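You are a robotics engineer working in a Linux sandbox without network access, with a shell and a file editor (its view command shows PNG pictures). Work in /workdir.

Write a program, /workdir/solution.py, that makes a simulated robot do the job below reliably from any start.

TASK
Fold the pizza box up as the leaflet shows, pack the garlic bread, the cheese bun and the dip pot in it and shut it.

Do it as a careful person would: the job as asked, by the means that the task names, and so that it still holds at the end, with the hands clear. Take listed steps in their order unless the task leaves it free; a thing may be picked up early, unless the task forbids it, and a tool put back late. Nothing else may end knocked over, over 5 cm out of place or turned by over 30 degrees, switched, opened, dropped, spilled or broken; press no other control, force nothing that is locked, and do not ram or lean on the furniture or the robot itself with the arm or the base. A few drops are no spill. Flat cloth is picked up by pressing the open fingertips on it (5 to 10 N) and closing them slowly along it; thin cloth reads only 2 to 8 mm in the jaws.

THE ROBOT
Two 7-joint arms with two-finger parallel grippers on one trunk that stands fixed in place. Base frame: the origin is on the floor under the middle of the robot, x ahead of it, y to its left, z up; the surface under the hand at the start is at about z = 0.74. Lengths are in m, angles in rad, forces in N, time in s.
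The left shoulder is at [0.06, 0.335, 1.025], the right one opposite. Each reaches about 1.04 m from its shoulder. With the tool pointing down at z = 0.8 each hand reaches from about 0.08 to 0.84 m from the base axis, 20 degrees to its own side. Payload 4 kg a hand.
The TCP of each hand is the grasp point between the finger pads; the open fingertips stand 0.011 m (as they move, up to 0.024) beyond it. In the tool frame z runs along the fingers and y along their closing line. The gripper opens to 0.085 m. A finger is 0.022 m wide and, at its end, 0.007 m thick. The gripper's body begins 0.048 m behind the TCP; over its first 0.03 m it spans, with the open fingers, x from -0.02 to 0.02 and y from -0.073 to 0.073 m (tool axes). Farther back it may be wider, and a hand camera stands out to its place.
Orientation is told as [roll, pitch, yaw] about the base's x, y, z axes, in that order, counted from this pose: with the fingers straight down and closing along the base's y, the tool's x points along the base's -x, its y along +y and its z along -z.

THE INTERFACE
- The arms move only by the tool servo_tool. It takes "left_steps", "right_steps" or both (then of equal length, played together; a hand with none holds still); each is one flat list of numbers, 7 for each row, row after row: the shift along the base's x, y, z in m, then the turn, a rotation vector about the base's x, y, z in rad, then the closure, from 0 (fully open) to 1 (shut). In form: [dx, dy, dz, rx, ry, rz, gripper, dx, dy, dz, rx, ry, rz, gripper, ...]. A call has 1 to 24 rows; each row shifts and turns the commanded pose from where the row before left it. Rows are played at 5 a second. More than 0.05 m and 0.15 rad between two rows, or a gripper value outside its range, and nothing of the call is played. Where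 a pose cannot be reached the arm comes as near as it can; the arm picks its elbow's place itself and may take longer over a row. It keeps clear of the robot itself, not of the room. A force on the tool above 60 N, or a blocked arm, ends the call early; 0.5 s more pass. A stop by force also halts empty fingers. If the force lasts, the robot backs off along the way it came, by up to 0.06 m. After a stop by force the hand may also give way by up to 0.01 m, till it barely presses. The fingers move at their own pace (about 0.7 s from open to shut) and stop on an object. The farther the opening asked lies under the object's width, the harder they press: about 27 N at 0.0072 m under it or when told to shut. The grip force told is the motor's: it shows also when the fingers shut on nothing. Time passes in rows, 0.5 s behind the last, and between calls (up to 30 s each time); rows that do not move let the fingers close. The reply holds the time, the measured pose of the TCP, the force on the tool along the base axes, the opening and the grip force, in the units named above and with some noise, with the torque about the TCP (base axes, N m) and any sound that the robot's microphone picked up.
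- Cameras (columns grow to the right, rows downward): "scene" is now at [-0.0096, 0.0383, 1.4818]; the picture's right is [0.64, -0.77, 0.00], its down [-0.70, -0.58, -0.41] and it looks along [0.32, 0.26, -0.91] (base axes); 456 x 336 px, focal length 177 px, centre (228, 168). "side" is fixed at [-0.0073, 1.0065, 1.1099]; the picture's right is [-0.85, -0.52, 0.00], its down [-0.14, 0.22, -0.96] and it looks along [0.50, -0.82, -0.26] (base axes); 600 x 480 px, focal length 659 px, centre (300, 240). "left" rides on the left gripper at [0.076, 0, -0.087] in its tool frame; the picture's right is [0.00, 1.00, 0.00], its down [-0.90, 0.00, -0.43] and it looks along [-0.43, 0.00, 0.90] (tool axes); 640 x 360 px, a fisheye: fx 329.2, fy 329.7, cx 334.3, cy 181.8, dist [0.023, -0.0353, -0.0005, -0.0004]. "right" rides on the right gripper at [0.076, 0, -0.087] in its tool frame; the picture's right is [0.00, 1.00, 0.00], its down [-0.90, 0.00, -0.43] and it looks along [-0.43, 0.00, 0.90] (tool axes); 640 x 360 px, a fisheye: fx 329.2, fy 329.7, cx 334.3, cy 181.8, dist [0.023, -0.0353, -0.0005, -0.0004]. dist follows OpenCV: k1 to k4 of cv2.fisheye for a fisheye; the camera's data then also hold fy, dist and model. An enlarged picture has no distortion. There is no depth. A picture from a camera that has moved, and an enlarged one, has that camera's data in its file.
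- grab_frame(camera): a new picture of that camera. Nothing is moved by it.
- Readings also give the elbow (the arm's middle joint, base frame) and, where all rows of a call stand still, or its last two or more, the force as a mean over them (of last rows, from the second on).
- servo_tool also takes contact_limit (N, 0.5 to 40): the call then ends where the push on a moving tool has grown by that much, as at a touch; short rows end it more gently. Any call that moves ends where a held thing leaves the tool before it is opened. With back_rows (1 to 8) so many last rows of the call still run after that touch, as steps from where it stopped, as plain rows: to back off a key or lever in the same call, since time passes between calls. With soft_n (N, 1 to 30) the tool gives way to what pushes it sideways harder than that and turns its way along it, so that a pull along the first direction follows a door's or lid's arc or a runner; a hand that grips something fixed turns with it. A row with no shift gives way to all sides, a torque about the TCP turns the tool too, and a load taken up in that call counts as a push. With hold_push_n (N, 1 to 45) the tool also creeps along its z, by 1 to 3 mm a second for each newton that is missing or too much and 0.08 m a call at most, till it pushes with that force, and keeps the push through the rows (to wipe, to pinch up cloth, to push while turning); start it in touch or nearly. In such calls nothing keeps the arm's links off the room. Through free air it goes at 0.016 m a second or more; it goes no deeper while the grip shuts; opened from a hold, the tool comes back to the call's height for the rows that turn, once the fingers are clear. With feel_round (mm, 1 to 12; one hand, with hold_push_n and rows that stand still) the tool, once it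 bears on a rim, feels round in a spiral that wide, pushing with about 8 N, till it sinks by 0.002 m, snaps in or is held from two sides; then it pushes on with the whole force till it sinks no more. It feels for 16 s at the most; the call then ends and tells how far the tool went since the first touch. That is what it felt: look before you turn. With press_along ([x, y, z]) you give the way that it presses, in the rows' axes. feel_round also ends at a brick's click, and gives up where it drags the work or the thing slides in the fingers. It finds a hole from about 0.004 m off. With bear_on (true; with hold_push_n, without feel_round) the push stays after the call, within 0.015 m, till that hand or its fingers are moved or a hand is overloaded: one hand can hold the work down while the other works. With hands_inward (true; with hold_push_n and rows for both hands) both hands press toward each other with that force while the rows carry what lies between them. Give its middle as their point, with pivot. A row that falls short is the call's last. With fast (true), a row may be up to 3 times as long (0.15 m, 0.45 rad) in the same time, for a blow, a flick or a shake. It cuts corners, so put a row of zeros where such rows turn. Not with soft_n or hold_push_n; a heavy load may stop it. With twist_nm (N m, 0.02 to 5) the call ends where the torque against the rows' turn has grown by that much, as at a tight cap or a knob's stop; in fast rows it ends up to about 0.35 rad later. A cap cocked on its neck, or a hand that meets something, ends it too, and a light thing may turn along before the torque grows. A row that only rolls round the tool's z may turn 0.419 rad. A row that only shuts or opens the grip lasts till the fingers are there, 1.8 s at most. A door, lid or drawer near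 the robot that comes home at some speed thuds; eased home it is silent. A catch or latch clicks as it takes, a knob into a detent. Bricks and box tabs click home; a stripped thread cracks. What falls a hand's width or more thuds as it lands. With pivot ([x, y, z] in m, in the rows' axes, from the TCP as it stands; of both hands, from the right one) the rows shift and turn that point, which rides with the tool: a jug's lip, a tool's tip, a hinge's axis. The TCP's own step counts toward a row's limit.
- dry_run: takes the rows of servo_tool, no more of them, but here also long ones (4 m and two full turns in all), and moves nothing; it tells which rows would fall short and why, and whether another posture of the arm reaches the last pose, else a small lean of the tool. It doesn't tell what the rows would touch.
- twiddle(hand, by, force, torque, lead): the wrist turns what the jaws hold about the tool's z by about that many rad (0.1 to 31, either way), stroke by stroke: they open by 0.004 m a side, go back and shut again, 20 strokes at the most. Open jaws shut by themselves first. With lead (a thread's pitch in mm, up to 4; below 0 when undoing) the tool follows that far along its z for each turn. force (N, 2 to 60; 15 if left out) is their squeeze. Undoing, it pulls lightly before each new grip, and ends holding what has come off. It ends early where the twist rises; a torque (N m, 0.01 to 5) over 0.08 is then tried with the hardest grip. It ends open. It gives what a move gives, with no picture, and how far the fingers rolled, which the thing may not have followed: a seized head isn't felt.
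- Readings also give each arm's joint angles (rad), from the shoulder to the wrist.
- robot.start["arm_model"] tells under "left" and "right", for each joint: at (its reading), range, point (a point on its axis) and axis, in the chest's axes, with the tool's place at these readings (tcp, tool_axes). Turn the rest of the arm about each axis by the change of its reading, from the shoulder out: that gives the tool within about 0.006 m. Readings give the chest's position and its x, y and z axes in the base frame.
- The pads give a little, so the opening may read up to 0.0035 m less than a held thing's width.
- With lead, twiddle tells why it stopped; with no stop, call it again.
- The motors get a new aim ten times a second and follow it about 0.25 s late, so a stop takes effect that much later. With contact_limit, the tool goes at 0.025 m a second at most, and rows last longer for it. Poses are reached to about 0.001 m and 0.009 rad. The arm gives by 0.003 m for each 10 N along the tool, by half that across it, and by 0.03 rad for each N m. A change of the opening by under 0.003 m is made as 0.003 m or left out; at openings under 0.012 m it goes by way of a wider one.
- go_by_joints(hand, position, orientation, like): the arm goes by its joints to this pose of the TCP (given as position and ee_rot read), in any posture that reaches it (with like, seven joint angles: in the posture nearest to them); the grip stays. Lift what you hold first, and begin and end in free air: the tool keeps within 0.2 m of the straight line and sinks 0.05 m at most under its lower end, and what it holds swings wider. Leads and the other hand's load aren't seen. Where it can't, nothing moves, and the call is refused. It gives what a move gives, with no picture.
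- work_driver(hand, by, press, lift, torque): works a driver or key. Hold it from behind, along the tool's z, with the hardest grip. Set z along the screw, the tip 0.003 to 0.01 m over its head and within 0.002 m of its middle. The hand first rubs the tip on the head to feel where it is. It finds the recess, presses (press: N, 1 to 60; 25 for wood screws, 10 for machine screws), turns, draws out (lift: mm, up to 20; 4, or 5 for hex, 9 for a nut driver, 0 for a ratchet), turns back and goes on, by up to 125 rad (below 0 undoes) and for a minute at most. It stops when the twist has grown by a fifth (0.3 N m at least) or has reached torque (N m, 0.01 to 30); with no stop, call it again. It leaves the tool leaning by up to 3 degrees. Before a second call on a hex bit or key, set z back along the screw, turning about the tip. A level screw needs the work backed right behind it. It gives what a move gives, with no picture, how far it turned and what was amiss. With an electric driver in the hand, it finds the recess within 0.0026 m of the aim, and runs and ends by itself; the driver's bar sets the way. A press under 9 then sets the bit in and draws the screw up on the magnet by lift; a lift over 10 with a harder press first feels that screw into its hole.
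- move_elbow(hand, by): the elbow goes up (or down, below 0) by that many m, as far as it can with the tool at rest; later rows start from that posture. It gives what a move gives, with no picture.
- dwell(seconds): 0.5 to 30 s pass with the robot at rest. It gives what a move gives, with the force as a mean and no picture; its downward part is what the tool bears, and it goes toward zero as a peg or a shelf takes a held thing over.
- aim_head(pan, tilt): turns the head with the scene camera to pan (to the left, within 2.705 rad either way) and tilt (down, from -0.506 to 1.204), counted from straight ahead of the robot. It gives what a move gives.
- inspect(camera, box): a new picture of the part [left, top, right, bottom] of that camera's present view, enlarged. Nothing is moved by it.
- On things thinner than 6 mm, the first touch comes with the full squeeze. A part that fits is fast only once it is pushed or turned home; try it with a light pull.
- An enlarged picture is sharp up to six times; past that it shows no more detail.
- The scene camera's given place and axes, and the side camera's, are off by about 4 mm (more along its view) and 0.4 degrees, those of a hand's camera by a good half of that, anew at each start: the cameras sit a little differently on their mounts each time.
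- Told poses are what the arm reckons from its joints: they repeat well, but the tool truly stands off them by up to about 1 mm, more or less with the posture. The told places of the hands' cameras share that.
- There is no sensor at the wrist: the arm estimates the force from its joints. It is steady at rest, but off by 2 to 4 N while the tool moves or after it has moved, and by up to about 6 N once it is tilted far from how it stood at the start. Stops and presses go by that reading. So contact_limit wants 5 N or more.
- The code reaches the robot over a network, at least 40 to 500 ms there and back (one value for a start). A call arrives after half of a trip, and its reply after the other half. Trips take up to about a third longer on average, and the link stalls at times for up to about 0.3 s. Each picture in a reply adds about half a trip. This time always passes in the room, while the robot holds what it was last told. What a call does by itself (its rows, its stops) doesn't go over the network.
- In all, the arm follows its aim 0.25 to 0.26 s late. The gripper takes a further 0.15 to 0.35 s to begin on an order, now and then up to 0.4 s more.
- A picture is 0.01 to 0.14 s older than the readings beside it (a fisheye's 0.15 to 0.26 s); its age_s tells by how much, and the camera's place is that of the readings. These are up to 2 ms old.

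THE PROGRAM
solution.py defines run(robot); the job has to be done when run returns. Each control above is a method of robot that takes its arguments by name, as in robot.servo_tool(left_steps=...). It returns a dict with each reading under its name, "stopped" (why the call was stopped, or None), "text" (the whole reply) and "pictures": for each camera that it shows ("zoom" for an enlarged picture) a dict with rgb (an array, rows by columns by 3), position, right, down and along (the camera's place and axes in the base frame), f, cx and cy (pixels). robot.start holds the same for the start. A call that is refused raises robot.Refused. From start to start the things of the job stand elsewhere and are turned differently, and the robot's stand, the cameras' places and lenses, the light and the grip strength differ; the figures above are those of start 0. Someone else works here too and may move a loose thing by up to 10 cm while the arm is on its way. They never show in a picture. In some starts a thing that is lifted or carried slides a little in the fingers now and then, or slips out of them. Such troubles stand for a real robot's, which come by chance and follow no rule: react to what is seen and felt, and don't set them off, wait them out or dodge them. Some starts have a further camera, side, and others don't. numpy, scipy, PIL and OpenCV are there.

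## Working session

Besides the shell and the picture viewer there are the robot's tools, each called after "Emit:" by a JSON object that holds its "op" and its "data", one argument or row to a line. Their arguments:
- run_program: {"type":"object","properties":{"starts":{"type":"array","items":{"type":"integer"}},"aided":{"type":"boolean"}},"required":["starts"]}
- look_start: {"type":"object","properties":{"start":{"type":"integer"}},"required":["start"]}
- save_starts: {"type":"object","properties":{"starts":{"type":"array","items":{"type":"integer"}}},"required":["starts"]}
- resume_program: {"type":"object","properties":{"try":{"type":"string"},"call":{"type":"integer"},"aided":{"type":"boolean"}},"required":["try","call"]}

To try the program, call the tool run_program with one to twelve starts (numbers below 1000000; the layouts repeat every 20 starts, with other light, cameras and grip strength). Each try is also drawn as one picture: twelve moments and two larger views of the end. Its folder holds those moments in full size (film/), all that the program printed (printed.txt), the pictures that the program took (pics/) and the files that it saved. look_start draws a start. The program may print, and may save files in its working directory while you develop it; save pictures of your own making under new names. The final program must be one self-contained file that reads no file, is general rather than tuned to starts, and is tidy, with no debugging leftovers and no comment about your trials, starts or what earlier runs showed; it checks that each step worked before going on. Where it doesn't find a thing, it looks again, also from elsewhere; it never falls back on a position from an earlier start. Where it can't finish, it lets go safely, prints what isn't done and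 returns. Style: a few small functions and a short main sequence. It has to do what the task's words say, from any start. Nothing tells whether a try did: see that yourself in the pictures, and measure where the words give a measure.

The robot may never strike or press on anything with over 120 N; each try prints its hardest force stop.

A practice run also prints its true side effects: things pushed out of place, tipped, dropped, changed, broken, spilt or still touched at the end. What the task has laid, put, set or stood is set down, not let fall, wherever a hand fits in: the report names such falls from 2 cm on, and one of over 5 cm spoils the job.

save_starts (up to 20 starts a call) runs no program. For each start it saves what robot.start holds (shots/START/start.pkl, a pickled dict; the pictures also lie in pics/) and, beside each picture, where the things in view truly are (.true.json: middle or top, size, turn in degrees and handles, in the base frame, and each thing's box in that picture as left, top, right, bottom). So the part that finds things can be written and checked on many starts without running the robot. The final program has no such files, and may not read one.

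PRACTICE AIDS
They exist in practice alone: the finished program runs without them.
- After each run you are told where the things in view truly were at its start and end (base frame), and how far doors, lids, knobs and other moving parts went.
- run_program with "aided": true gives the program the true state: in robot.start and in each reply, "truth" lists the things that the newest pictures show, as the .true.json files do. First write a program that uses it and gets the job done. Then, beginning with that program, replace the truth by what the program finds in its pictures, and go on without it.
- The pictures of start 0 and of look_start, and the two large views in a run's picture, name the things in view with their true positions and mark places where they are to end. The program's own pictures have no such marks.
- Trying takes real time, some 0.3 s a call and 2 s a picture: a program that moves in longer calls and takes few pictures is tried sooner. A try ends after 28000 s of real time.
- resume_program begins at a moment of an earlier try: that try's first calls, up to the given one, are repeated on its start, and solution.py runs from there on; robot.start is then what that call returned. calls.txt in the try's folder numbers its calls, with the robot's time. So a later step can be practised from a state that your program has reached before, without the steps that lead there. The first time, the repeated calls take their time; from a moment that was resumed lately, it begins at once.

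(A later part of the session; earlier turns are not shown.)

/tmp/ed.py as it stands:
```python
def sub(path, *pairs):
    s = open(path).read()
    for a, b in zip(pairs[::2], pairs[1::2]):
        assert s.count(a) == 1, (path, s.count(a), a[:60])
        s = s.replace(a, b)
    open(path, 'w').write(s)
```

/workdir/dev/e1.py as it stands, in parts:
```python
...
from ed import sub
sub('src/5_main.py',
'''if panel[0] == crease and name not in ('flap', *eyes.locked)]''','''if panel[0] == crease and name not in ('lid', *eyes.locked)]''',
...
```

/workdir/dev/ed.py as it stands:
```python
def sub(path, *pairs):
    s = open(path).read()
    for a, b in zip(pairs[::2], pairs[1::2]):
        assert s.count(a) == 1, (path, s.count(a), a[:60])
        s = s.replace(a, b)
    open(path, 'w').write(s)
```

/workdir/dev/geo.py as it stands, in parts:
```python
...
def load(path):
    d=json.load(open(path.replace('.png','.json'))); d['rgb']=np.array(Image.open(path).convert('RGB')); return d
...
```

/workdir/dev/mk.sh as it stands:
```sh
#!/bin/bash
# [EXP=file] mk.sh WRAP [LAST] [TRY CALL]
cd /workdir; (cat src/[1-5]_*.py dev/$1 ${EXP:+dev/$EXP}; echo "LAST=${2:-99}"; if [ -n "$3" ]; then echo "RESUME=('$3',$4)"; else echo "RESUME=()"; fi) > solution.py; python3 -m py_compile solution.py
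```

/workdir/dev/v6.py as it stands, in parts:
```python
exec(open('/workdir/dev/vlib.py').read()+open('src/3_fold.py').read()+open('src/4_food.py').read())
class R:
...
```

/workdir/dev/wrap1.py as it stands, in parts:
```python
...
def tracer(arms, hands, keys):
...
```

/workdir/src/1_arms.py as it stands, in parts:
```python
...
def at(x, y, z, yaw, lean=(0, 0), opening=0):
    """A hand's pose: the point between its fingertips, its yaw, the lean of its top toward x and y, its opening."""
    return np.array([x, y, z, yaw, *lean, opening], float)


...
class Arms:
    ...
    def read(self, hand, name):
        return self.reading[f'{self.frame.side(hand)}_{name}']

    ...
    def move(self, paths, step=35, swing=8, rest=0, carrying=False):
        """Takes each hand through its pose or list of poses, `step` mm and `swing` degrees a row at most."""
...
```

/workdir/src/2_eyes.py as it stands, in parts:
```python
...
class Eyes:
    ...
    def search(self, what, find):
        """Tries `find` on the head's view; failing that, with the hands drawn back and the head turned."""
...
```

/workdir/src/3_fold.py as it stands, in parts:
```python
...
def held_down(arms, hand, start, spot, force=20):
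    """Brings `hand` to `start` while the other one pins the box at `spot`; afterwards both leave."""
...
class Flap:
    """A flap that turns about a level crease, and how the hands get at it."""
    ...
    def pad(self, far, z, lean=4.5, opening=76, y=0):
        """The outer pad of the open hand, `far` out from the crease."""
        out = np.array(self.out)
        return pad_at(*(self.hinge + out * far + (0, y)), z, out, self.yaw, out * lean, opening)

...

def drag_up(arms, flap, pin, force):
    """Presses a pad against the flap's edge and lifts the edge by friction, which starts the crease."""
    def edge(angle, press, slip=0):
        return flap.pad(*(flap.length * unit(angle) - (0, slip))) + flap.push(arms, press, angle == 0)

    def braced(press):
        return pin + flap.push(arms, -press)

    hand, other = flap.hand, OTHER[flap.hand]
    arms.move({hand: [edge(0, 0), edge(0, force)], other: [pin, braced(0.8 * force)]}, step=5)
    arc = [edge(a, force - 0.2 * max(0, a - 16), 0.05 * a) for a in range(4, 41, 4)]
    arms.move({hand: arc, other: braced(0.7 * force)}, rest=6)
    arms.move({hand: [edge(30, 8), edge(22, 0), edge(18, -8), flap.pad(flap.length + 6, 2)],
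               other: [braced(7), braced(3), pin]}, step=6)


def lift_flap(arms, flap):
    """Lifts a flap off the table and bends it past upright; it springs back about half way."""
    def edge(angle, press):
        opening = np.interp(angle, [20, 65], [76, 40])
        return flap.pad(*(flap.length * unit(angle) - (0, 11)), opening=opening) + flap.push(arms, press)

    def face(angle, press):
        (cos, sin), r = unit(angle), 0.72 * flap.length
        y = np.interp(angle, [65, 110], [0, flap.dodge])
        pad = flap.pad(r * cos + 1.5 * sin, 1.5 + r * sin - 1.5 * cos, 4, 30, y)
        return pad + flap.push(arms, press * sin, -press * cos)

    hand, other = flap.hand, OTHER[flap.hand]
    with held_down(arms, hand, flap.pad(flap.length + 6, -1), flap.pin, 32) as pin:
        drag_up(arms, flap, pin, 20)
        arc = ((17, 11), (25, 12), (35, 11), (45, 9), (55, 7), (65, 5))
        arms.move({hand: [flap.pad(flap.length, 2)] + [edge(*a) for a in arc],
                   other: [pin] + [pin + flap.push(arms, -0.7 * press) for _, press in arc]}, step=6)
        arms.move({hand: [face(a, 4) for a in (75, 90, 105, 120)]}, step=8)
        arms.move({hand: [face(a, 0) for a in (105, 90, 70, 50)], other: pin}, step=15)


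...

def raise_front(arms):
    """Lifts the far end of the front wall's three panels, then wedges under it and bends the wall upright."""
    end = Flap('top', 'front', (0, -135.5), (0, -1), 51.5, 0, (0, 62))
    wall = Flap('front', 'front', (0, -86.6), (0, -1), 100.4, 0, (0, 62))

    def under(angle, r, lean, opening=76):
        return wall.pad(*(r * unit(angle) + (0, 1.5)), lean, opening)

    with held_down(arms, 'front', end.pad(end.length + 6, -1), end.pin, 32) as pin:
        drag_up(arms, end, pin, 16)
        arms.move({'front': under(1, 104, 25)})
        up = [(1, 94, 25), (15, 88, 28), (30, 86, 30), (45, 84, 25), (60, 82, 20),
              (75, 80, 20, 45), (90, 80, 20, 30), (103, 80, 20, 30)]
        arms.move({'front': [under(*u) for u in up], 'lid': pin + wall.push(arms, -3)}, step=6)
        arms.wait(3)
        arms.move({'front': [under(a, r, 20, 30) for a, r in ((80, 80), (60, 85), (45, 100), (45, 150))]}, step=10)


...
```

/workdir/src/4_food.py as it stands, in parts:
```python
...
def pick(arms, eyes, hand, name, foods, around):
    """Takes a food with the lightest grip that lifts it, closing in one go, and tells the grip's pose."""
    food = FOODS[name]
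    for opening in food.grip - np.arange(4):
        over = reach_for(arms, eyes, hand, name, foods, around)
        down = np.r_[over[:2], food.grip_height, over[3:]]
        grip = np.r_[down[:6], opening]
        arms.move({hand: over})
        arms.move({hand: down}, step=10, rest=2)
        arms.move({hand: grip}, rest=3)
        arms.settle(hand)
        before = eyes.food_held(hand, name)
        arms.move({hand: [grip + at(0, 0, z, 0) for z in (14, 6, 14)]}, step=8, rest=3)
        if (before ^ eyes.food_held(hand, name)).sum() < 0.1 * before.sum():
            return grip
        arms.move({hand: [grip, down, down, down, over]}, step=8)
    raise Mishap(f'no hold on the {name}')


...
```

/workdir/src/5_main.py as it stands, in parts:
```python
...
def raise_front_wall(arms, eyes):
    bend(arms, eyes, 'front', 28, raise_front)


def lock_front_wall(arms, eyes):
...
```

```bash
cd /workdir; python3 - <<'E'
import glob,re,numpy as np
# all grips: asked, opening after call, following dwell
for f in sorted(glob.glob('runs/0[67]*/log.txt')):
    L=[l for l in open(f).read().split('\n') if l]; out=[]
    for i,l in enumerate(L[:-1]):
        if 'servo' in l and 'dwell' in L[i+1]:
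            for h in (1,2):
                m=re.search(r'w([\d.]+)/([-\d.]+) g([\d.]+)',l.split('|')[h]); 
                if m and 35<float(m[2])<40.5:
                    n=re.search(r'w([\d.]+)/([-\d.]+) g([\d.]+)',L[i+1].split('|')[h]); out.append(f'{m[2]}:{m[1]}({m[3]})>{n[1]}')
    if out: print(f[5:-8],*out[:9])
E
```

```text
060_start0 40.0:40.3(0.7)>40.3 39.0:39.7(0.9)>39.7 38.0:38.0(0.0)>38.0 37.0:37.2(0.1)>37.2 36.0:35.9(0.1)>35.9
060_start13 40.0:40.4(1.2)>40.4 39.0:38.0(1.7)>38.0 38.0:38.4(1.6)>38.4 37.0:31.2(14.8)>37.6 36.0:35.2(1.4)>35.2
063_start0 39.5:39.9(1.0)>39.9 39.0:39.3(1.1)>39.3 38.5:38.9(1.5)>39.3 38.0:38.9(2.0)>38.9 37.0:37.6(2.7)>38.0 36.0:37.2(3.9)>37.2 39.5:37.6(0.0)>40.3 39.0:39.7(1.8)>39.7 38.5:39.3(1.5)>39.3
069_start5 39.0:39.7(1.1)>39.7
069_start8 39.0:39.6(0.9)>39.6
070_start5 39.0:39.2(1.1)>39.7
070_start8 39.0:40.0(0.6)>40.0 39.0:39.6(0.4)>39.6
071_start0 39.0:39.7(1.8)>39.7 39.0:39.7(0.8)>39.7 39.0:39.7(1.2)>39.7
071_start13 39.0:39.2(1.9)>39.2 39.0:38.8(1.7)>38.8
071_start16 39.0:39.2(1.4)>39.2
071_start5 39.0:39.7(0.4)>39.7 39.0:39.7(0.4)>39.7
072_start23 39.0:39.1(1.4)>39.4 39.0:39.4(1.4)>39.4
072_start24 39.0:40.0(1.3)>39.7
072_start29 39.0:38.0(1.8)>38.0 39.0:39.2(1.0)>39.2
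072_start30 39.0:39.3(10.0)>39.6
072_start38 39.0:39.6(1.4)>39.6 39.0:39.2(0.9)>39.2
072_start39 39.0:38.9(1.6)>38.9 39.0:38.9(1.4)>38.9
073_start1 39.0:39.5(1.1)>39.5 39.0:39.3(1.0)>39.3
073_start16 39.0:39.2(0.9)>39.2 39.0:39.2(1.3)>39.2
073_start2 39.0:39.2(2.0)>39.2 39.0:39.7(1.4)>39.7
073_start24 39.0:40.0(1.3)>40.0
073_start30 39.0:40.0(1.3)>40.0 38.0:36.0(2.0)>38.7 39.0:39.3(0.2)>39.3
073_start6 39.0:38.5(1.9)>38.9 39.0:39.6(2.1)>39.6
```

```bash
cd /workdir && python3 - <<'E'
import sys; sys.path.insert(0,'dev')
from ed import sub
sub('src/4_food.py','food.grip - np.arange(4)','food.grip - np.array([0, 0, 0.5, 1])')
E
cat > dev/x1.py <<'E'

def experiment(arms, eyes):
    end = Flap('top', 'front', (0, -135.5), (0, -1), 51.5, 0, (0, 62))
    with held_down(arms, 'front', end.pad(end.length + 6, -1), end.pin, 32) as pin:
        tracer(arms, ['front'], ['fw', 'wt', 'iw']); arms.robot.every = 2
        drag_up(arms, end, pin, 16)
        arms.robot.trace = None
E
EXP=x1.py dev/mk.sh wrap1.py 99 073_start24 204; python3 - <<'E'
import pickle,glob
for f in sorted(glob.glob('/workdir/runs/073_start30/look_0[4-8]*.pkl')):
    d=pickle.load(open(f,'rb')); t=d['T']['garlic bread']; print(f[-18:],t['centre'],t.get('size'))
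E
```

```text
look_041_right.pkl [0.449, -0.06, 0.751] [0.118, 0.042, 0.022]
look_043_right.pkl [0.449, -0.06, 0.751] [0.118, 0.042, 0.022]
look_049_scene.pkl [0.449, -0.06, 0.751] [0.118, 0.042, 0.022]
look_052_right.pkl [0.449, -0.06, 0.751] [0.118, 0.042, 0.022]
look_059_right.pkl [0.447, -0.058, 0.751] [0.118, 0.042, 0.022]
look_062_right.pkl [0.447, -0.058, 0.751] [0.118, 0.042, 0.022]
look_065_right.pkl [0.45, -0.061, 0.749] [0.118, 0.042, 0.022]
look_072_right.pkl [0.448, -0.06, 0.749] [0.118, 0.042, 0.022]
look_074_right.pkl [0.448, -0.059, 0.763] [0.118, 0.042, 0.022]
look_081_scene.pkl [0.469, -0.461, 0.749] [0.118, 0.042, 0.022]
ook_085_locate.pkl [0.469, -0.461, 0.749] [0.118, 0.042, 0.022]
```

```bash
cd /workdir && python3 - <<'E'
import sys; sys.path.insert(0,'dev')
from ed import sub
sub('src/4_food.py','for z in (14, 6, 14)]','for z in (11, 4, 14)]',
'''        arms.move({hand: [grip, down, down, down, over]}, step=8)
''','''        arms.move({hand: down + at(0, 0, 14, 0)}, rest=3)
''')
E
```

```text
(no output)
```

Emit:
{"op": "resume_program", "data": {
  "try": "073_start24",
  "call": 204,
  "aided": true
}}

```text
start 24: the program ran to its end; ended at 434 s after 21 calls; force stops 0; side effects: none; picture: runs/074_start24/film.png
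truly, at the start (base frame, m): pizza box middle [0.573, 0.148, 0.741], turned 28.0 degrees; garlic bread middle [0.373, 0.185, 0.751], turned -73.0 degrees; pizza box inside top [0.572, 0.15, 0.743], turned 28.0 degrees; cheese bun middle [0.467, -0.105, 0.753], turned 22.0 degrees; dip pot middle [0.411, -0.246, 0.753], turned -47.0 degrees; pizza box back wall middle [0.521, 0.246, 0.741], turned to -0.0 degrees (shut 90.0, open 0.0); pizza box lid middle [0.472, 0.34, 0.741], turned to 0.0 degrees (shut 90.0, open 0.0); pizza box left back ear middle [0.428, 0.197, 0.741], turned to 0.0 degrees (shut 90.0, open 0.0); pizza box left lid wing middle [0.386, 0.298, 0.741], turned to 0.0 degrees (shut 90.0, open 0.0); pizza box right back ear middle [0.615, 0.295, 0.741], turned to 0.0 degrees (shut 90.0, open 0.0); pizza box right lid wing middle [0.555, 0.387, 0.741], turned to 0.0 degrees (shut 90.0, open 0.0); pizza box left side middle [0.479, 0.099, 0.741], turned to 0.0 degrees (shut 90.0, open 0.0); pizza box lid flap middle [0.425, 0.429, 0.741], turned to 0.0 degrees (shut 90.0, open 0.0); pizza box right side middle [0.666, 0.198, 0.741], turned to 0.0 degrees (shut 90.0, open 0.0); pizza box left front ear middle [0.532, 0.0, 0.741], turned to -0.0 degrees (shut 90.0, open 0.0); pizza box inner wall middle [0.65, 0.002, 0.741], turned to 0.0 degrees (shut 90.0, open 0.0)
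truly, at the end (base frame, m): pizza box middle [0.498, -0.083, 0.742], turned 1.0 degrees; garlic bread middle [0.571, -0.386, 0.751], turned 0.0 degrees; pizza box inside top [0.498, -0.081, 0.743], turned 1.0 degrees; cheese bun middle [0.455, -0.385, 0.753], turned 21.0 degrees; dip pot middle [0.379, -0.385, 0.753], turned -47.0 degrees; pizza box lid flap middle [0.495, 0.234, 0.742], turned to 0.1 degrees (shut 90.0, open 0.0); pizza box inner wall middle [0.5, -0.248, 0.742], turned to 0.6 degrees (shut 90.0, open 0.0); pizza box wall top middle [0.5, -0.221, 0.742], turned to 0.4 degrees (shut 90.0, open 0.0); pizza box front wall middle [0.499, -0.194, 0.742], turned to 0.0 degrees (shut 90.0, open 0.0); pizza box left front ear middle [0.445, -0.167, 0.767], turned to 88.8 degrees (shut 90.0, open 0.0); pizza box right front ear middle [0.553, -0.166, 0.767], turned to 88.1 degrees (shut 90.0, open 0.0); pizza box lid middle [0.496, 0.134, 0.741], turned to -0.0 degrees (shut 90.0, open 0.0); pizza box right lid wing middle [0.591, 0.138, 0.742], turned to 0.0 degrees (shut 90.0, open 0.0); pizza box left lid wing middle [0.4, 0.136, 0.742], turned to 0.1 degrees (shut 90.0, open 0.0); pizza box left side middle [0.415, -0.084, 0.766], turned to 86.1 degrees (shut 90.0, open 0.0); pizza box right side middle [0.581, -0.082, 0.766], turned to 86.1 degrees (shut 90.0, open 0.0)
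truly, parts that move: pizza box back wall turns from 90 (shut) to 0 (open) degrees: -0 at the start, -0.1 to 0.6 on the way, -0 at the end; pizza box lid turns from 90 (shut) to 0 (open) degrees: 0 at the start, -0.1 to 0 on the way, -0 at the end; pizza box left back ear turns from 90 (shut) to 0 (open) degrees: 0 at the start, -35 to 0 on the way, -15.1 at the end; pizza box left lid wing turns from 90 (shut) to 0 (open) degrees: 0 at the start, 0 to 0.1 on the way, 0.1 at the end; pizza box right back ear turns from 90 (shut) to 0 (open) degrees: 0 at the start, -35 to 0.3 on the way, -14.8 at the end; pizza box right lid wing turns from 90 (shut) to 0 (open) degrees: 0 at the start, 0 to 0 on the way, 0 at the end; pizza box left side turns from 90 (shut) to 0 (open) degrees: 0 at the start, 0 to 148.4 on the way, 86.1 at the end; pizza box lid flap turns from 90 (shut) to 0 (open) degrees: 0 at the start, 0 to 0.1 on the way, 0.1 at the end
  t 207 f [   0.5 -149.3    3.5] l[-0.3 -4. ] F[ 0.4 -0.4  0.3] w76.9 fw=0.0 wt=-0.0 iw=-0.0 [ 0.7 -0.1]
  t 208 f [   0.3 -147.5    4.1] l[-0.3 -3.4] F[ 1.8 -8.4 -0.4] w79.0 fw=0.4 wt=0.2 iw=0.1 [ 0.8 -0.3]
  t 209 f [   0.4 -146.7   12.2] l[-0.2 -3.4] F[ 1.2 -8.3 -0.9] w79.0 fw=1.7 wt=3.6 iw=3.4 [ 1.  -0.3]
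  t 210 f [   0.5 -145.6   17.6] l[-0.1 -3.3] F[-0.7 -8.7  1.5] w79.0 fw=2.8 wt=5.9 iw=5.6 [ 0.9 -0.5]
  t 211 f [   0.4 -143.5   25.2] l[-0.3 -3.3] F[ 0.2 -6.9  1.3] w79.0 fw=4.4 wt=8.8 iw=8.4 [ 0.9 -0.5]
  t 212 f [   0.5 -141.4   31.3] l[-0.3 -3.3] F[-0.5 -8.6  0.5] w79.7 fw=5.8 wt=11.3 iw=10.8 [ 0.9 -0.5]
  t 213 f [   0.5 -138.3   37. ] l[-0.2 -3.2] F[ 1.3 -6.5  2.5] w79.7 fw=6.4 wt=14.5 iw=14.0 [ 0.9 -0.5]
  t 214 f [   0.6 -138.4   37.2] l[-0.3 -3.4] F[ 0.9 -7.5  3.2] w79.7 fw=6.3 wt=14.7 iw=14.2 [ 1.3 -0.7]
  t 215 f [   0.6 -138.4   37.2] l[-0.3 -3.4] F[ 0.9 -7.5  3.2] w79.7 fw=6.3 wt=14.7 iw=14.2 [ 1.3 -0.7]
  t 216 f [   0.6 -138.4   37.2] l[-0.2 -3.4] F[ 0.8 -7.5  3.3] w79.7 fw=6.3 wt=14.7 iw=14.2 [ 1.3 -0.7]
  t 217 f [   0.5 -142.3   31.1] l[-0.3 -3.7] F[ 0.6 -4.   0.8] w78.4 fw=5.6 wt=11.1 iw=10.6 [ 1.3 -0.7]
  t 218 f [   0.4 -146.2   23.9] l[-0.3 -4.1] F[ 2.1 -0.3  1. ] w77.2 fw=5.7 wt=6.3 iw=5.9 [ 1.5 -1.1]
  t 219 f [   0.3 -150.3   20.6] l[-0.2 -4.3] F[ 0.1  2.1 -0.3] w76.9 fw=-0.0 wt=0.4 iw=0.6 [ 1.5 -1.1]
  t 220 f [   0.7 -153.5   11.1] l[-0.3 -4.2] F[0.3 0.7 2.1] w76.9 fw=-0.0 wt=0.4 iw=0.6 [ 1.5 -1.1]
  t 221 f [   1.  -155.6    6.6] l[-0.3 -4.2] F[-0.2  2.8 -0.3] w76.9 fw=-0.0 wt=0.4 iw=0.6 [ 1.5 -1.1]
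```

```bash
cd /workdir && python3 - <<'E'
import sys; sys.path.insert(0,'dev')
from ed import sub
sub('src/3_fold.py','def drag_up(arms, flap, pin, force):','def drag_up(arms, flap, pin, force, final):',
'for a in range(4, 41, 4)]','for a in range(4, final + 1, 4)]',
'[edge(30, 8), edge(22, 0), edge(18, -8),','[edge(final - 10, 8), edge(final - 18, 0), edge(final - 22, -8),',
'drag_up(arms, flap, pin, 20)','drag_up(arms, flap, pin, 20, 40)',
'drag_up(arms, end, pin, 16)','drag_up(arms, end, pin, 16, final)',
'def raise_front(arms):','def raise_front(arms, final):')
sub('src/5_main.py',"28, raise_front)","28, raise_front, to=52)")
E
cat > dev/x1.py <<'E'

def experiment(arms, eyes):
    end = Flap('top', 'front', (0, -135.5), (0, -1), 51.5, 0, (0, 62))
    with held_down(arms, 'front', end.pad(end.length + 6, -1), end.pin, 32) as pin:
        tracer(arms, ['front'], ['fw', 'wt', 'iw']); arms.robot.every = 3
        drag_up(arms, end, pin, 16, 56)
        arms.robot.trace = None
E
EXP=x1.py dev/mk.sh wrap1.py 99 073_start24 204
```

```text
(no output)
```

Emit:
{"op": "resume_program", "data": {
  "try": "073_start24",
  "call": 204,
  "aided": true
}}

```text
start 24: the program ran to its end; ended at 434 s after 19 calls; force stops 0; side effects: none; picture: runs/075_start24/film.png
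truly, at the start (base frame, m): pizza box middle [0.573, 0.148, 0.741], turned 28.0 degrees; garlic bread middle [0.373, 0.185, 0.751], turned -73.0 degrees; pizza box inside top [0.572, 0.15, 0.743], turned 28.0 degrees; cheese bun middle [0.467, -0.105, 0.753], turned 22.0 degrees; dip pot middle [0.411, -0.246, 0.753], turned -47.0 degrees; pizza box back wall middle [0.521, 0.246, 0.741], turned to -0.0 degrees (shut 90.0, open 0.0); pizza box lid middle [0.472, 0.34, 0.741], turned to 0.0 degrees (shut 90.0, open 0.0); pizza box left back ear middle [0.428, 0.197, 0.741], turned to 0.0 degrees (shut 90.0, open 0.0); pizza box left lid wing middle [0.386, 0.298, 0.741], turned to 0.0 degrees (shut 90.0, open 0.0); pizza box right back ear middle [0.615, 0.295, 0.741], turned to 0.0 degrees (shut 90.0, open 0.0); pizza box right lid wing middle [0.555, 0.387, 0.741], turned to 0.0 degrees (shut 90.0, open 0.0); pizza box left side middle [0.479, 0.099, 0.741], turned to 0.0 degrees (shut 90.0, open 0.0); pizza box lid flap middle [0.425, 0.429, 0.741], turned to 0.0 degrees (shut 90.0, open 0.0); pizza box right side middle [0.666, 0.198, 0.741], turned to 0.0 degrees (shut 90.0, open 0.0); pizza box left front ear middle [0.532, 0.0, 0.741], turned to -0.0 degrees (shut 90.0, open 0.0); pizza box inner wall middle [0.65, 0.002, 0.741], turned to 0.0 degrees (shut 90.0, open 0.0)
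truly, at the end (base frame, m): pizza box middle [0.498, -0.084, 0.741], turned 1.0 degrees; garlic bread middle [0.571, -0.386, 0.751], turned 0.0 degrees; pizza box inside top [0.498, -0.082, 0.743], turned 1.0 degrees; cheese bun middle [0.455, -0.385, 0.753], turned 21.0 degrees; dip pot middle [0.379, -0.385, 0.753], turned -47.0 degrees; pizza box lid flap middle [0.493, 0.233, 0.742], turned to 0.1 degrees (shut 90.0, open 0.0); pizza box inner wall middle [0.5, -0.249, 0.742], turned to -0.0 degrees (shut 90.0, open 0.0); pizza box wall top middle [0.499, -0.222, 0.742], turned to -0.0 degrees (shut 90.0, open 0.0); pizza box front wall middle [0.499, -0.195, 0.742], turned to 0.0 degrees (shut 90.0, open 0.0); pizza box right front ear middle [0.553, -0.167, 0.767], turned to 88.0 degrees (shut 90.0, open 0.0); pizza box left front ear middle [0.445, -0.168, 0.767], turned to 88.8 degrees (shut 90.0, open 0.0); pizza box lid middle [0.494, 0.132, 0.741], turned to -0.0 degrees (shut 90.0, open 0.0); pizza box right lid wing middle [0.59, 0.137, 0.742], turned to 0.0 degrees (shut 90.0, open 0.0); pizza box left lid wing middle [0.399, 0.134, 0.742], turned to 0.1 degrees (shut 90.0, open 0.0); pizza box left side middle [0.414, -0.085, 0.766], turned to 86.1 degrees (shut 90.0, open 0.0); pizza box right side middle [0.581, -0.083, 0.766], turned to 86.1 degrees (shut 90.0, open 0.0)
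truly, parts that move: pizza box back wall turns from 90 (shut) to 0 (open) degrees: -0 at the start, -0 to -0 on the way, -0 at the end; pizza box lid turns from 90 (shut) to 0 (open) degrees: 0 at the start, -0.1 to 0 on the way, -0 at the end; pizza box left back ear turns from 90 (shut) to 0 (open) degrees: 0 at the start, -15.1 to 0 on the way, -15.1 at the end; pizza box left lid wing turns from 90 (shut) to 0 (open) degrees: 0 at the start, 0 to 0.1 on the way, 0.1 at the end; pizza box right back ear turns from 90 (shut) to 0 (open) degrees: 0 at the start, -14.9 to 0 on the way, -14.8 at the end; pizza box right lid wing turns from 90 (shut) to 0 (open) degrees: 0 at the start, 0 to 0 on the way, 0 at the end; pizza box left side turns from 90 (shut) to 0 (open) degrees: 0 at the start, 0 to 86.1 on the way, 86.1 at the end; pizza box lid flap turns from 90 (shut) to 0 (open) degrees: 0 at the start, 0 to 0.1 on the way, 0.1 at the end
  t 207 f [   0.7 -145.6    5.9] l[-0.2 -3.9] F[1.8 0.1 2.5] w77.5 fw=0.0 wt=-0.0 iw=-0.0 [ 0.7 -0.1]
  t 208 f [   1.2 -142.1    5.7] l[-0.2 -3.8] F[ 1.1 -0.3  3.6] w77.5 fw=0.0 wt=-0.0 iw=0.0 [ 0.8 -0.3]
  t 209 f [   0.7 -139.4   14.9] l[-0.2 -4.2] F[ 2.3  0.8 -1.4] w76.9 fw=0.1 wt=-0.0 iw=-0.0 [ 0.9 -2.1]
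  t 210 f [  -0.2 -138.    23.6] l[-0.1 -4.2] F[1.9 0.3 0. ] w76.9 fw=0.1 wt=-0.0 iw=-0.0 [ 1.3 -2.5]
  t 211 f [   0.1 -133.3   32.1] l[-0.2 -4.2] F[1.1 0.9 0.3] w76.9 fw=0.1 wt=-0.0 iw=-0.0 [ 1.3 -2.7]
  t 212 f [   0.3 -127.1   39.4] l[-0.1 -4.2] F[1.4 1.  0.8] w76.9 fw=0.1 wt=-0.0 iw=-0.0 [ 1.3 -3.1]
  t 213 f [   0.2 -122.5   43.4] l[-0.2 -4.2] F[0.3 2.5 1.6] w76.9 fw=0.0 wt=-0.0 iw=-0.0 [ 1.4 -3.3]
  t 214 f [   0.1 -122.5   43.2] l[-0.1 -4.2] F[0.3 2.6 1.5] w76.9 fw=0.0 wt=-0.0 iw=-0.0 [ 1.3 -3.5]
  t 215 f [   0.1 -122.5   43.2] l[-0.1 -4.2] F[0.3 2.6 1.6] w76.9 fw=0.0 wt=-0.0 iw=-0.0 [ 1.3 -3.7]
  t 216 f [   0.3 -133.7   37.8] l[-0.1 -4.2] F[1.5 2.8 0.4] w76.9 fw=0.0 wt=-0.0 iw=-0.0 [ 1.7 -4.1]
  t 217 f [   0.4 -144.5   32.1] l[-0.1 -4.2] F[1.6 2.5 1.1] w76.9 fw=0.0 wt=-0.0 iw=-0.0 [ 1.7 -4.1]
  t 218 f [   0.2 -150.4   16.2] l[-0.1 -4.2] F[ 1.   3.5 -0.2] w76.9 fw=0.0 wt=-0.0 iw=-0.0 [ 1.7 -4.1]
  t 219 f [   0.2 -155.     5.3] l[-0.1 -4.2] F[2.6 0.7 1.4] w76.9 fw=0.0 wt=-0.0 iw=-0.0 [ 1.7 -4.1]
```

```bash
cd /workdir && cat > dev/x1.py <<'E'

def experiment(arms, eyes):
    tracer(arms, ['front'], ['fw', 'wt', 'iw']); arms.robot.every = 99
    raise_front_wall(arms, eyes)
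    arms.robot.trace = None
    lock_front_wall(arms, eyes)
E
EXP=x1.py dev/mk.sh wrap1.py 99 073_start24 204
```

```text
(no output)
```

Emit:
{"op": "resume_program", "data": {
  "try": "073_start24",
  "call": 204,
  "aided": true
}}

```text
start 24: the program ran to its end; ended at 551 s after 74 calls; force stops 0; side effects: none; picture: runs/076_start24/film.png
truly, at the start (base frame, m): pizza box middle [0.573, 0.148, 0.741], turned 28.0 degrees; garlic bread middle [0.373, 0.185, 0.751], turned -73.0 degrees; pizza box inside top [0.572, 0.15, 0.743], turned 28.0 degrees; cheese bun middle [0.467, -0.105, 0.753], turned 22.0 degrees; dip pot middle [0.411, -0.246, 0.753], turned -47.0 degrees; pizza box back wall middle [0.521, 0.246, 0.741], turned to -0.0 degrees (shut 90.0, open 0.0); pizza box lid middle [0.472, 0.34, 0.741], turned to 0.0 degrees (shut 90.0, open 0.0); pizza box left back ear middle [0.428, 0.197, 0.741], turned to 0.0 degrees (shut 90.0, open 0.0); pizza box left lid wing middle [0.386, 0.298, 0.741], turned to 0.0 degrees (shut 90.0, open 0.0); pizza box right back ear middle [0.615, 0.295, 0.741], turned to 0.0 degrees (shut 90.0, open 0.0); pizza box right lid wing middle [0.555, 0.387, 0.741], turned to 0.0 degrees (shut 90.0, open 0.0); pizza box left side middle [0.479, 0.099, 0.741], turned to 0.0 degrees (shut 90.0, open 0.0); pizza box lid flap middle [0.425, 0.429, 0.741], turned to 0.0 degrees (shut 90.0, open 0.0); pizza box right side middle [0.666, 0.198, 0.741], turned to 0.0 degrees (shut 90.0, open 0.0); pizza box left front ear middle [0.532, 0.0, 0.741], turned to -0.0 degrees (shut 90.0, open 0.0); pizza box inner wall middle [0.65, 0.002, 0.741], turned to 0.0 degrees (shut 90.0, open 0.0)
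truly, at the end (base frame, m): pizza box middle [0.498, -0.086, 0.742], turned 1.0 degrees; garlic bread middle [0.571, -0.386, 0.751], turned 0.0 degrees; pizza box inside top [0.498, -0.085, 0.743], turned 1.0 degrees; cheese bun middle [0.455, -0.385, 0.753], turned 21.0 degrees; dip pot middle [0.379, -0.385, 0.753], turned -47.0 degrees; pizza box lid flap middle [0.495, 0.231, 0.742], turned to 0.1 degrees (shut 90.0, open 0.0); pizza box wall top middle [0.499, -0.17, 0.791], turned to 70.3 degrees (shut 90.0, open 0.0); pizza box front wall middle [0.499, -0.173, 0.766], turned to 89.6 degrees (shut 90.0, open 0.0); pizza box inner wall middle [0.499, -0.166, 0.768], turned to 107.0 degrees (shut 90.0, open 0.0); pizza box right front ear middle [0.552, -0.169, 0.766], turned to 89.6 degrees (shut 90.0, open 0.0); pizza box left front ear middle [0.446, -0.17, 0.766], turned to 89.6 degrees (shut 90.0, open 0.0); pizza box lid middle [0.496, 0.13, 0.741], turned to 0.0 degrees (shut 90.0, open 0.0); pizza box right lid wing middle [0.591, 0.134, 0.742], turned to 0.0 degrees (shut 90.0, open 0.0); pizza box left lid wing middle [0.4, 0.132, 0.742], turned to 0.1 degrees (shut 90.0, open 0.0); pizza box right side middle [0.58, -0.086, 0.766], turned to 88.4 degrees (shut 90.0, open 0.0); pizza box left side middle [0.416, -0.087, 0.766], turned to 88.4 degrees (shut 90.0, open 0.0)
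truly, parts that move: pizza box back wall turns from 90 (shut) to 0 (open) degrees: -0 at the start, -0 to -0 on the way, -0 at the end; pizza box lid turns from 90 (shut) to 0 (open) degrees: 0 at the start, 0 to 0 on the way, 0 at the end; pizza box left back ear turns from 90 (shut) to 0 (open) degrees: 0 at the start, -15.1 to 0 on the way, -15.1 at the end; pizza box left lid wing turns from 90 (shut) to 0 (open) degrees: 0 at the start, 0 to 0.1 on the way, 0.1 at the end; pizza box right back ear turns from 90 (shut) to 0 (open) degrees: 0 at the start, -14.9 to 0 on the way, -14.8 at the end; pizza box right lid wing turns from 90 (shut) to 0 (open) degrees: 0 at the start, 0 to 0 on the way, 0 at the end; pizza box left side turns from 90 (shut) to 0 (open) degrees: 0 at the start, 0 to 90.2 on the way, 88.4 at the end; pizza box lid flap turns from 90 (shut) to 0 (open) degrees: 0 at the start, 0 to 0.1 on the way, 0.1 at the end
  t 206 f [   0.9 -155.     9. ] l[-0.1 -4.3] F[1.4 1.2 0. ] w76.9 fw=0.0 wt=-0.0 iw=-0.0 [0.6 0.5]
  t 207 f [   0.1 -154.7    3.3] l[-0.1 -4.2] F[ 0.6 -0.1  1.3] w76.9 fw=0.0 wt=-0.0 iw=-0.0 [0.6 0.3]
  t 208 f [   0.3 -147.5    4. ] l[-0.  -3.7] F[-0.8 -7.3  1.3] w79.0 fw=0.3 wt=0.0 iw=-0.0 [ 0.7 -0.1]
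  t 209 f [   0.5 -128.9   43.5] l[-0.  -3.8] F[-0.  -5.2  3.2] w78.1 fw=-0.0 wt=36.3 iw=15.5 [ 1.  -0.3]
  t 210 f [   0.4 -154.9    6.5] l[-0.2 -4.1] F[-0.1  2.3 -0.5] w76.0 fw=0.8 wt=15.5 iw=2.7 [ 0.9 -0.7]
  t 211 f [   0.5 -156.1   20.3] l[ -0.2 -23.8] F[ 1.   1.3 -1.5] w76.0 fw=0.8 wt=15.5 iw=2.7 [ 0.9 -0.7]
  t 212 f [  0.5 -68.3  87.9] l[ -0.2 -19.1] F[ 2.2 -0.5  2.4] w30.7 fw=77.1 wt=29.9 iw=9.8 [ 1.  -1.3]
  t 213 f [  0.6 -54.2  86.4] l[ -0.1 -19.1] F[ 0.4 -1.6  1.9] w30.7 fw=88.7 wt=27.3 iw=8.5 [ 1.  -1.3]
  t 215 f [   0.5 -178.1  113.1] l[ -0.2 -19.1] F[ 0.7  1.3 -0.4] w30.4 fw=48.2 wt=16.4 iw=3.4 [ 1.3 -2.1]
  t 216 f [   0.5 -178.1  113.2] l[ -0.2 -19.1] F[ 0.7  1.4 -0.4] w30.4 fw=48.2 wt=16.4 iw=3.4 [ 1.3 -2.1]
  t 217 f [   0.9 -178.2  112.9] l[ -0.2 -19.1] F[ 0.7  1.4 -0.4] w30.4 fw=48.0 wt=16.4 iw=3.4 [-0.1 -1.1]
  t 218 f [   0.9 -178.2  112.9] l[ -0.2 -19.1] F[ 0.7  1.4 -0.4] w30.4 fw=48.0 wt=16.4 iw=3.4 [-0.1 -1.1]
  t 219 f [   0.3 -299.5  160.2] l[0.2 0. ] F[1.2 1.8 1.4] w0.0 fw=48.0 wt=16.4 iw=3.4 [-0.2 -1.2]
#221 front=48 top=20/16; !230 stopped in row 5 (right hand): HTL; !231 stopped in row 1 (right hand): HTL; !234 stopped in row 3 (right hand): HTL; #257 front=91 top=90/70 inner=90/108; #264 top=90/70 inner=90/108; #271 top=90/70 inner=90/107; #278 top=90/70 inner=90/107; TROUBLE 278 the tabs do not click into their slots {'front': array([  -0. , -300.3,  160. ,  -90. ,   -0. ,    0. ,    0. ]), 'lid': array([ -0.7, 442. , 160. ,  90. ,   0. ,   0. ,   0. ])} ['run:1144', 'experiment:1172', 'lock_front_wall:1013']
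```

```bash
cd /workdir && awk '$1>221 && $1<=263' runs/076_start24/log.txt | awk -F'|' '{print $1 $3}' | sed 's/ q\[[^]]*\]//g'; echo; awk '$1>235 && $1<=263' runs/073_start1/log.txt | awk -F'|' '{print $1 $2}' | sed 's/ q\[[^]]*\]//g'
```

```text
223 servo 450.2  [ 499.6 -283.1  810.1] F[1.6 2.3 0.7] w45.6/45.0 g0.1 
224 servo 452.1  [ 499.5 -283.2  810.3] F[2.4 2.6 0.4] w45.6/45.0 g0.1 
225 servo 456.7  [ 498.6 -169.1  810. ] F[ 0.7 -1.3  3. ] w45.9/45.0 g0.2 
226 servo 458.6  [ 497.6 -166.7  790.7] F[ 3.2 -0.3  3. ] w51.2/49.9 g1.3 
227 servo 460.0  [ 497.6 -165.3  789.5] F[2.9 0.9 4. ] w48.7/47.4 g1.4 
228 servo 461.9  [ 497.3 -163.6  787.8] F[3.  0.6 6.1] w45.6/44.4 g1.4 
229 servo 463.6  [ 497.5 -163.4  786.4] F[2.7 2.5 3.9] w40.0/38.9 g1.7 
230 servo 465.5  [ 497.1 -163.2  785.9] F[1.3 1.7 2.6] w34.1/32.5 g2.5 stopped in row 5 (right hand): the held thing left the tool; the commanded pose is now the measured one
231 servo 467.0  [ 496.8 -163.7  785.5] F[0.2 2.3 3.7] w33.5/32.5 g2.4 stopped in row 1 (right hand): the held thing left the tool; the commanded pose is now the measured one
232 servo 467.9  [ 496.8 -164.7  783.8] F[1.1 4.1 4.2] w33.2/32.5 g2.0 
233 servo 469.6  [ 497.  -164.7  782.9] F[1.6 5.1 3.7] w27.3/25.4 g1.8 
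234 servo 471.0  [ 497.5 -169.1  781.2] F[ 1.3  2.  -1.6] w21.1/20.0 g3.2 stopped in row 3 (right hand): the held thing left the tool; the commanded pose is now the measured one
235 servo 471.8  [ 497.5 -169.   781.5] F[-0.3  1.2  1.2] w21.7/20.0 g3.2 
236 servo 473.3  [ 498.  -171.1  781. ] F[1.2 5.1 2.4] w20.8/14.0 g12.9 
237 servo 474.9  [ 497.9 -168.7  783. ] F[0.7 4.1 7.8] w20.1/12.0 g13.7 
238 servo 476.3  [ 498.1 -171.4  783. ] F[0.2 5.7 6.2] w19.5/10.0 g19.7 
239 servo 478.2  [ 498.3 -167.5  784.9] F[-1.8  3.4 11.4] w19.2/8.0 g19.2 
240 servo 479.8  [ 498.2 -171.   783.3] F[-1.3  8.4  9.2] w19.5/6.0 g19.9 
241 servo 481.8  [ 498.4 -166.2  785.9] F[-2.3  4.7 12.7] w19.2/5.0 g19.1 
242 servo 483.9  [ 498.5 -172.2  783.5] F[-0.5  6.4  8.8] w18.3/6.0 g17.9 
243 servo 485.9  [ 498.9 -166.8  784.7] F[-2.6  3.5 11.7] w18.3/5.0 g17.7 
244 servo 487.9  [ 498.8 -172.8  782.9] F[-1.   4.8  8.4] w16.7/6.0 g14.6 
245 servo 490.0  [ 498.7 -167.5  783.1] F[-0.8  3.1  7.8] w16.7/5.0 g15.1 
246 servo 492.0  [ 499.  -173.1  781.6] F[1.6 5.9 4.6] w16.1/6.0 g12.8 
247 servo 494.1  [ 498.9 -168.2  781.4] F[2.2 3.6 7.2] w15.5/5.0 g12.3 
248 servo 496.1  [ 498.8 -173.3  780.3] F[1.2 6.9 2.2] w16.1/6.0 g18.9 
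249 servo 498.1  [ 498.9 -169.2  781.6] F[-0.5  3.   7.8] w13.9/5.0 g19.5 
250 servo 499.8  [ 498.8 -170.7  781.6] F[-0.4  1.3  5. ] w10.5/5.0 g10.8 
251 servo 502.2  [ 498.1 -166.8  784.2] F[0.5 0.9 0.9] w23.6/24.0 g0.0 
252 servo 504.1  [ 498.1 -166.9  863.6] F[ 0.2  1.5 -0.6] w23.6/24.0 g0.0 
253 servo 505.3  [ 498.2 -166.5  863.6] F[-1.3  1.4 -1.5] w23.6/-1.0 g0.0 
254 servo 506.9  [ 498.2 -166.5  863.6] F[-1.4  1.4 -1.6] w23.6/24.0 g0.0 
255 servo 510.5  [ 500.3 -383.3  923.6] F[ 1.2  2.1 -0.4] w0.0/0.0 g14.2 
258 servo 515.2  [ 498.5 -169.4  826.2] F[2.8 1.1 2.3] w0.0/0.0 g14.1 
259 servo 518.2  [ 495.5 -169.4  816.3] F[-3.3 -2.  31.2] w0.0/0.0 g9.7 
260 servo 520.0  [ 498.6 -169.7  826.8] F[0.1 2.1 0.4] w0.0/0.0 g14.6 
261 servo 521.2  [ 498.4 -169.6  864.7] F[ 2.3  1.7 -0.2] w0.0/0.0 g14.9 
262 servo 524.0  [ 501.  -386.   924.4] F[1.3 1.  0.3] w0.0/0.0 g15.0 

236 servo 518.7  [540.9 169.9 791.8] F[2.  2.8 6.2] w50.8/49.9 g1.8 
237 servo 520.7  [539.8 168.2 791.5] F[1.  1.1 4.2] w48.5/47.4 g1.4 
238 servo 521.7  [539.9 168.5 789. ] F[0.9 1.6 5.6] w48.0/47.4 g2.1 
239 servo 523.3  [539.9 168.8 786.1] F[-0.4  0.6  5.8] w45.5/44.4 g1.2 
240 servo 525.0  [540.5 168.5 784.9] F[-1.1  2.2  4.7] w38.0/38.9 g3.4 
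241 servo 527.4  [540.6 168.3 783.3] F[ 0.5 -1.   3.6] w32.8/32.5 g0.8 
242 servo 529.7  [541.2 168.9 782.9] F[-0.4  0.3  2.5] w26.5/25.4 g1.9 
243 servo 531.8  [541.5 172.5 781.5] F[-1.5  0.6  6.3] w21.3/20.0 g3.3 
244 servo 533.5  [541.5 174.6 780.9] F[-1.2 -2.9  4.1] w20.5/14.0 g23.6 
245 servo 535.3  [541.8 172.1 782.7] F[-2.2 -2.8  7.2] w20.0/12.0 g22.0 
246 servo 537.4  [541.6 175.9 782.8] F[-2.1 -3.7  9.3] w18.0/10.0 g27.0 
247 servo 539.3  [541.8 171.8 785.1] F[-0.4 -3.2 13.1] w17.5/8.0 g27.8 
248 servo 541.1  [542.  176.  784.7] F[-3.2 -4.3 13.2] w15.2/6.0 g24.1 
249 servo 543.2  [542.  171.5 783.8] F[-1.7 -0.9 12.6] w14.5/5.0 g23.0 
250 servo 545.4  [542.2 175.6 782.9] F[-1.4 -5.8  9.2] w15.2/6.0 g27.8 
251 servo 548.1  [542.2 173.6 781.9] F[-1.8  2.1  8.4] w9.2/5.0 g19.1 
252 servo 549.0  [542.2 173.6 781.9] F[-1.8  2.1  8.3] w9.2/5.0 g19.5 
253 servo 552.0  [541.5 170.5 783.3] F[0.9 0.1 0.1] w24.5/24.0 g0.0 
254 servo 554.1  [541.6 170.4 863.3] F[1.  0.3 1. ] w24.5/24.0 g0.1 
255 servo 555.5  [542.1 170.3 862.6] F[1.  0.4 1. ] w24.5/-1.0 g0.1 
256 servo 557.3  [542.1 170.3 862.7] F[1.  0.4 1. ] w24.5/24.0 g0.0 
257 servo 561.0  [542.1 387.1 923.3] F[ 0.5  0.5 -0.8] w0.0/0.0 g22.5 
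260 servo 565.2  [542.6 171.7 824.6] F[-0.4  1.1 -1. ] w0.0/0.0 g22.4 
261 servo 568.4  [540.3 170.4 814.3] F[-1.   1.2 28.2] w0.0/0.0 g18.0 
262 servo 570.4  [543.2 172.3 824.9] F[-0.1 -1.  -1. ] w0.0/0.0 g23.3 
263 servo 571.6  [542.5 172.2 862.9] F[2.4 1.1 0.6] w0.0/0.0 g22.4 
```

```bash
cd /workdir && python3 - <<'E'
import glob,re
for f in sorted(glob.glob('runs/07*/log.txt')):
    out=[]
    for l in open(f).read().split('\n'):
        for h in l.split('|')[1:]:
            m=re.search(r'w([\d.]+)/([-\d.]+) g([\d.]+)',h)
            if m and m[2] in ('5.0','6.0','8.0'): out.append(f'{m[1]}({float(m[3]):.0f})')
    if out: print(f[5:-8],len(out),*out[-5:], re.findall(r'top=90/\d+',open(f.replace('log.txt','printed.txt')).read())[:1])
E
```

```text
070_start8 8 15.2(35) 12.8(26) 15.2(33) 9.2(31) 9.2(31) []
071_start0 6 15.5(22) 14.7(20) 15.5(27) 9.2(16) 9.7(16) []
071_start13 6 14.8(40) 13.6(40) 14.8(40) 9.2(20) 9.2(21) ['top=90/76']
071_start16 6 15.2(32) 13.2(31) 15.2(32) 9.6(17) 9.6(17) []
071_start5 8 15.1(28) 12.7(21) 15.7(30) 10.5(20) 9.7(17) []
072_start23 8 15.6(20) 15.0(18) 15.6(27) 9.2(16) 9.2(16) []
072_start29 6 14.8(29) 14.0(25) 15.1(38) 9.2(17) 9.2(16) []
072_start38 4 15.7(44) 14.8(40) 9.5(27) 9.5(27) ['top=90/78']
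072_start39 4 15.9(41) 14.8(40) 9.3(19) 9.3(20) ['top=90/78']
073_start1 6 15.2(24) 14.5(23) 15.2(28) 9.2(19) 9.2(20) ['top=90/77']
073_start16 8 15.2(32) 13.6(28) 15.2(32) 9.2(19) 9.2(19) ['top=90/78']
073_start2 6 15.2(32) 14.1(29) 15.2(35) 9.1(18) 9.1(18) ['top=90/78']
073_start30 10 15.6(27) 13.3(27) 15.6(27) 9.2(12) 9.2(12) ['top=90/77']
073_start6 4 15.9(43) 14.8(43) 9.2(22) 9.2(22) ['top=90/79']
076_start24 12 16.1(13) 15.5(12) 16.1(19) 13.9(20) 10.5(11) ['top=90/70']
```

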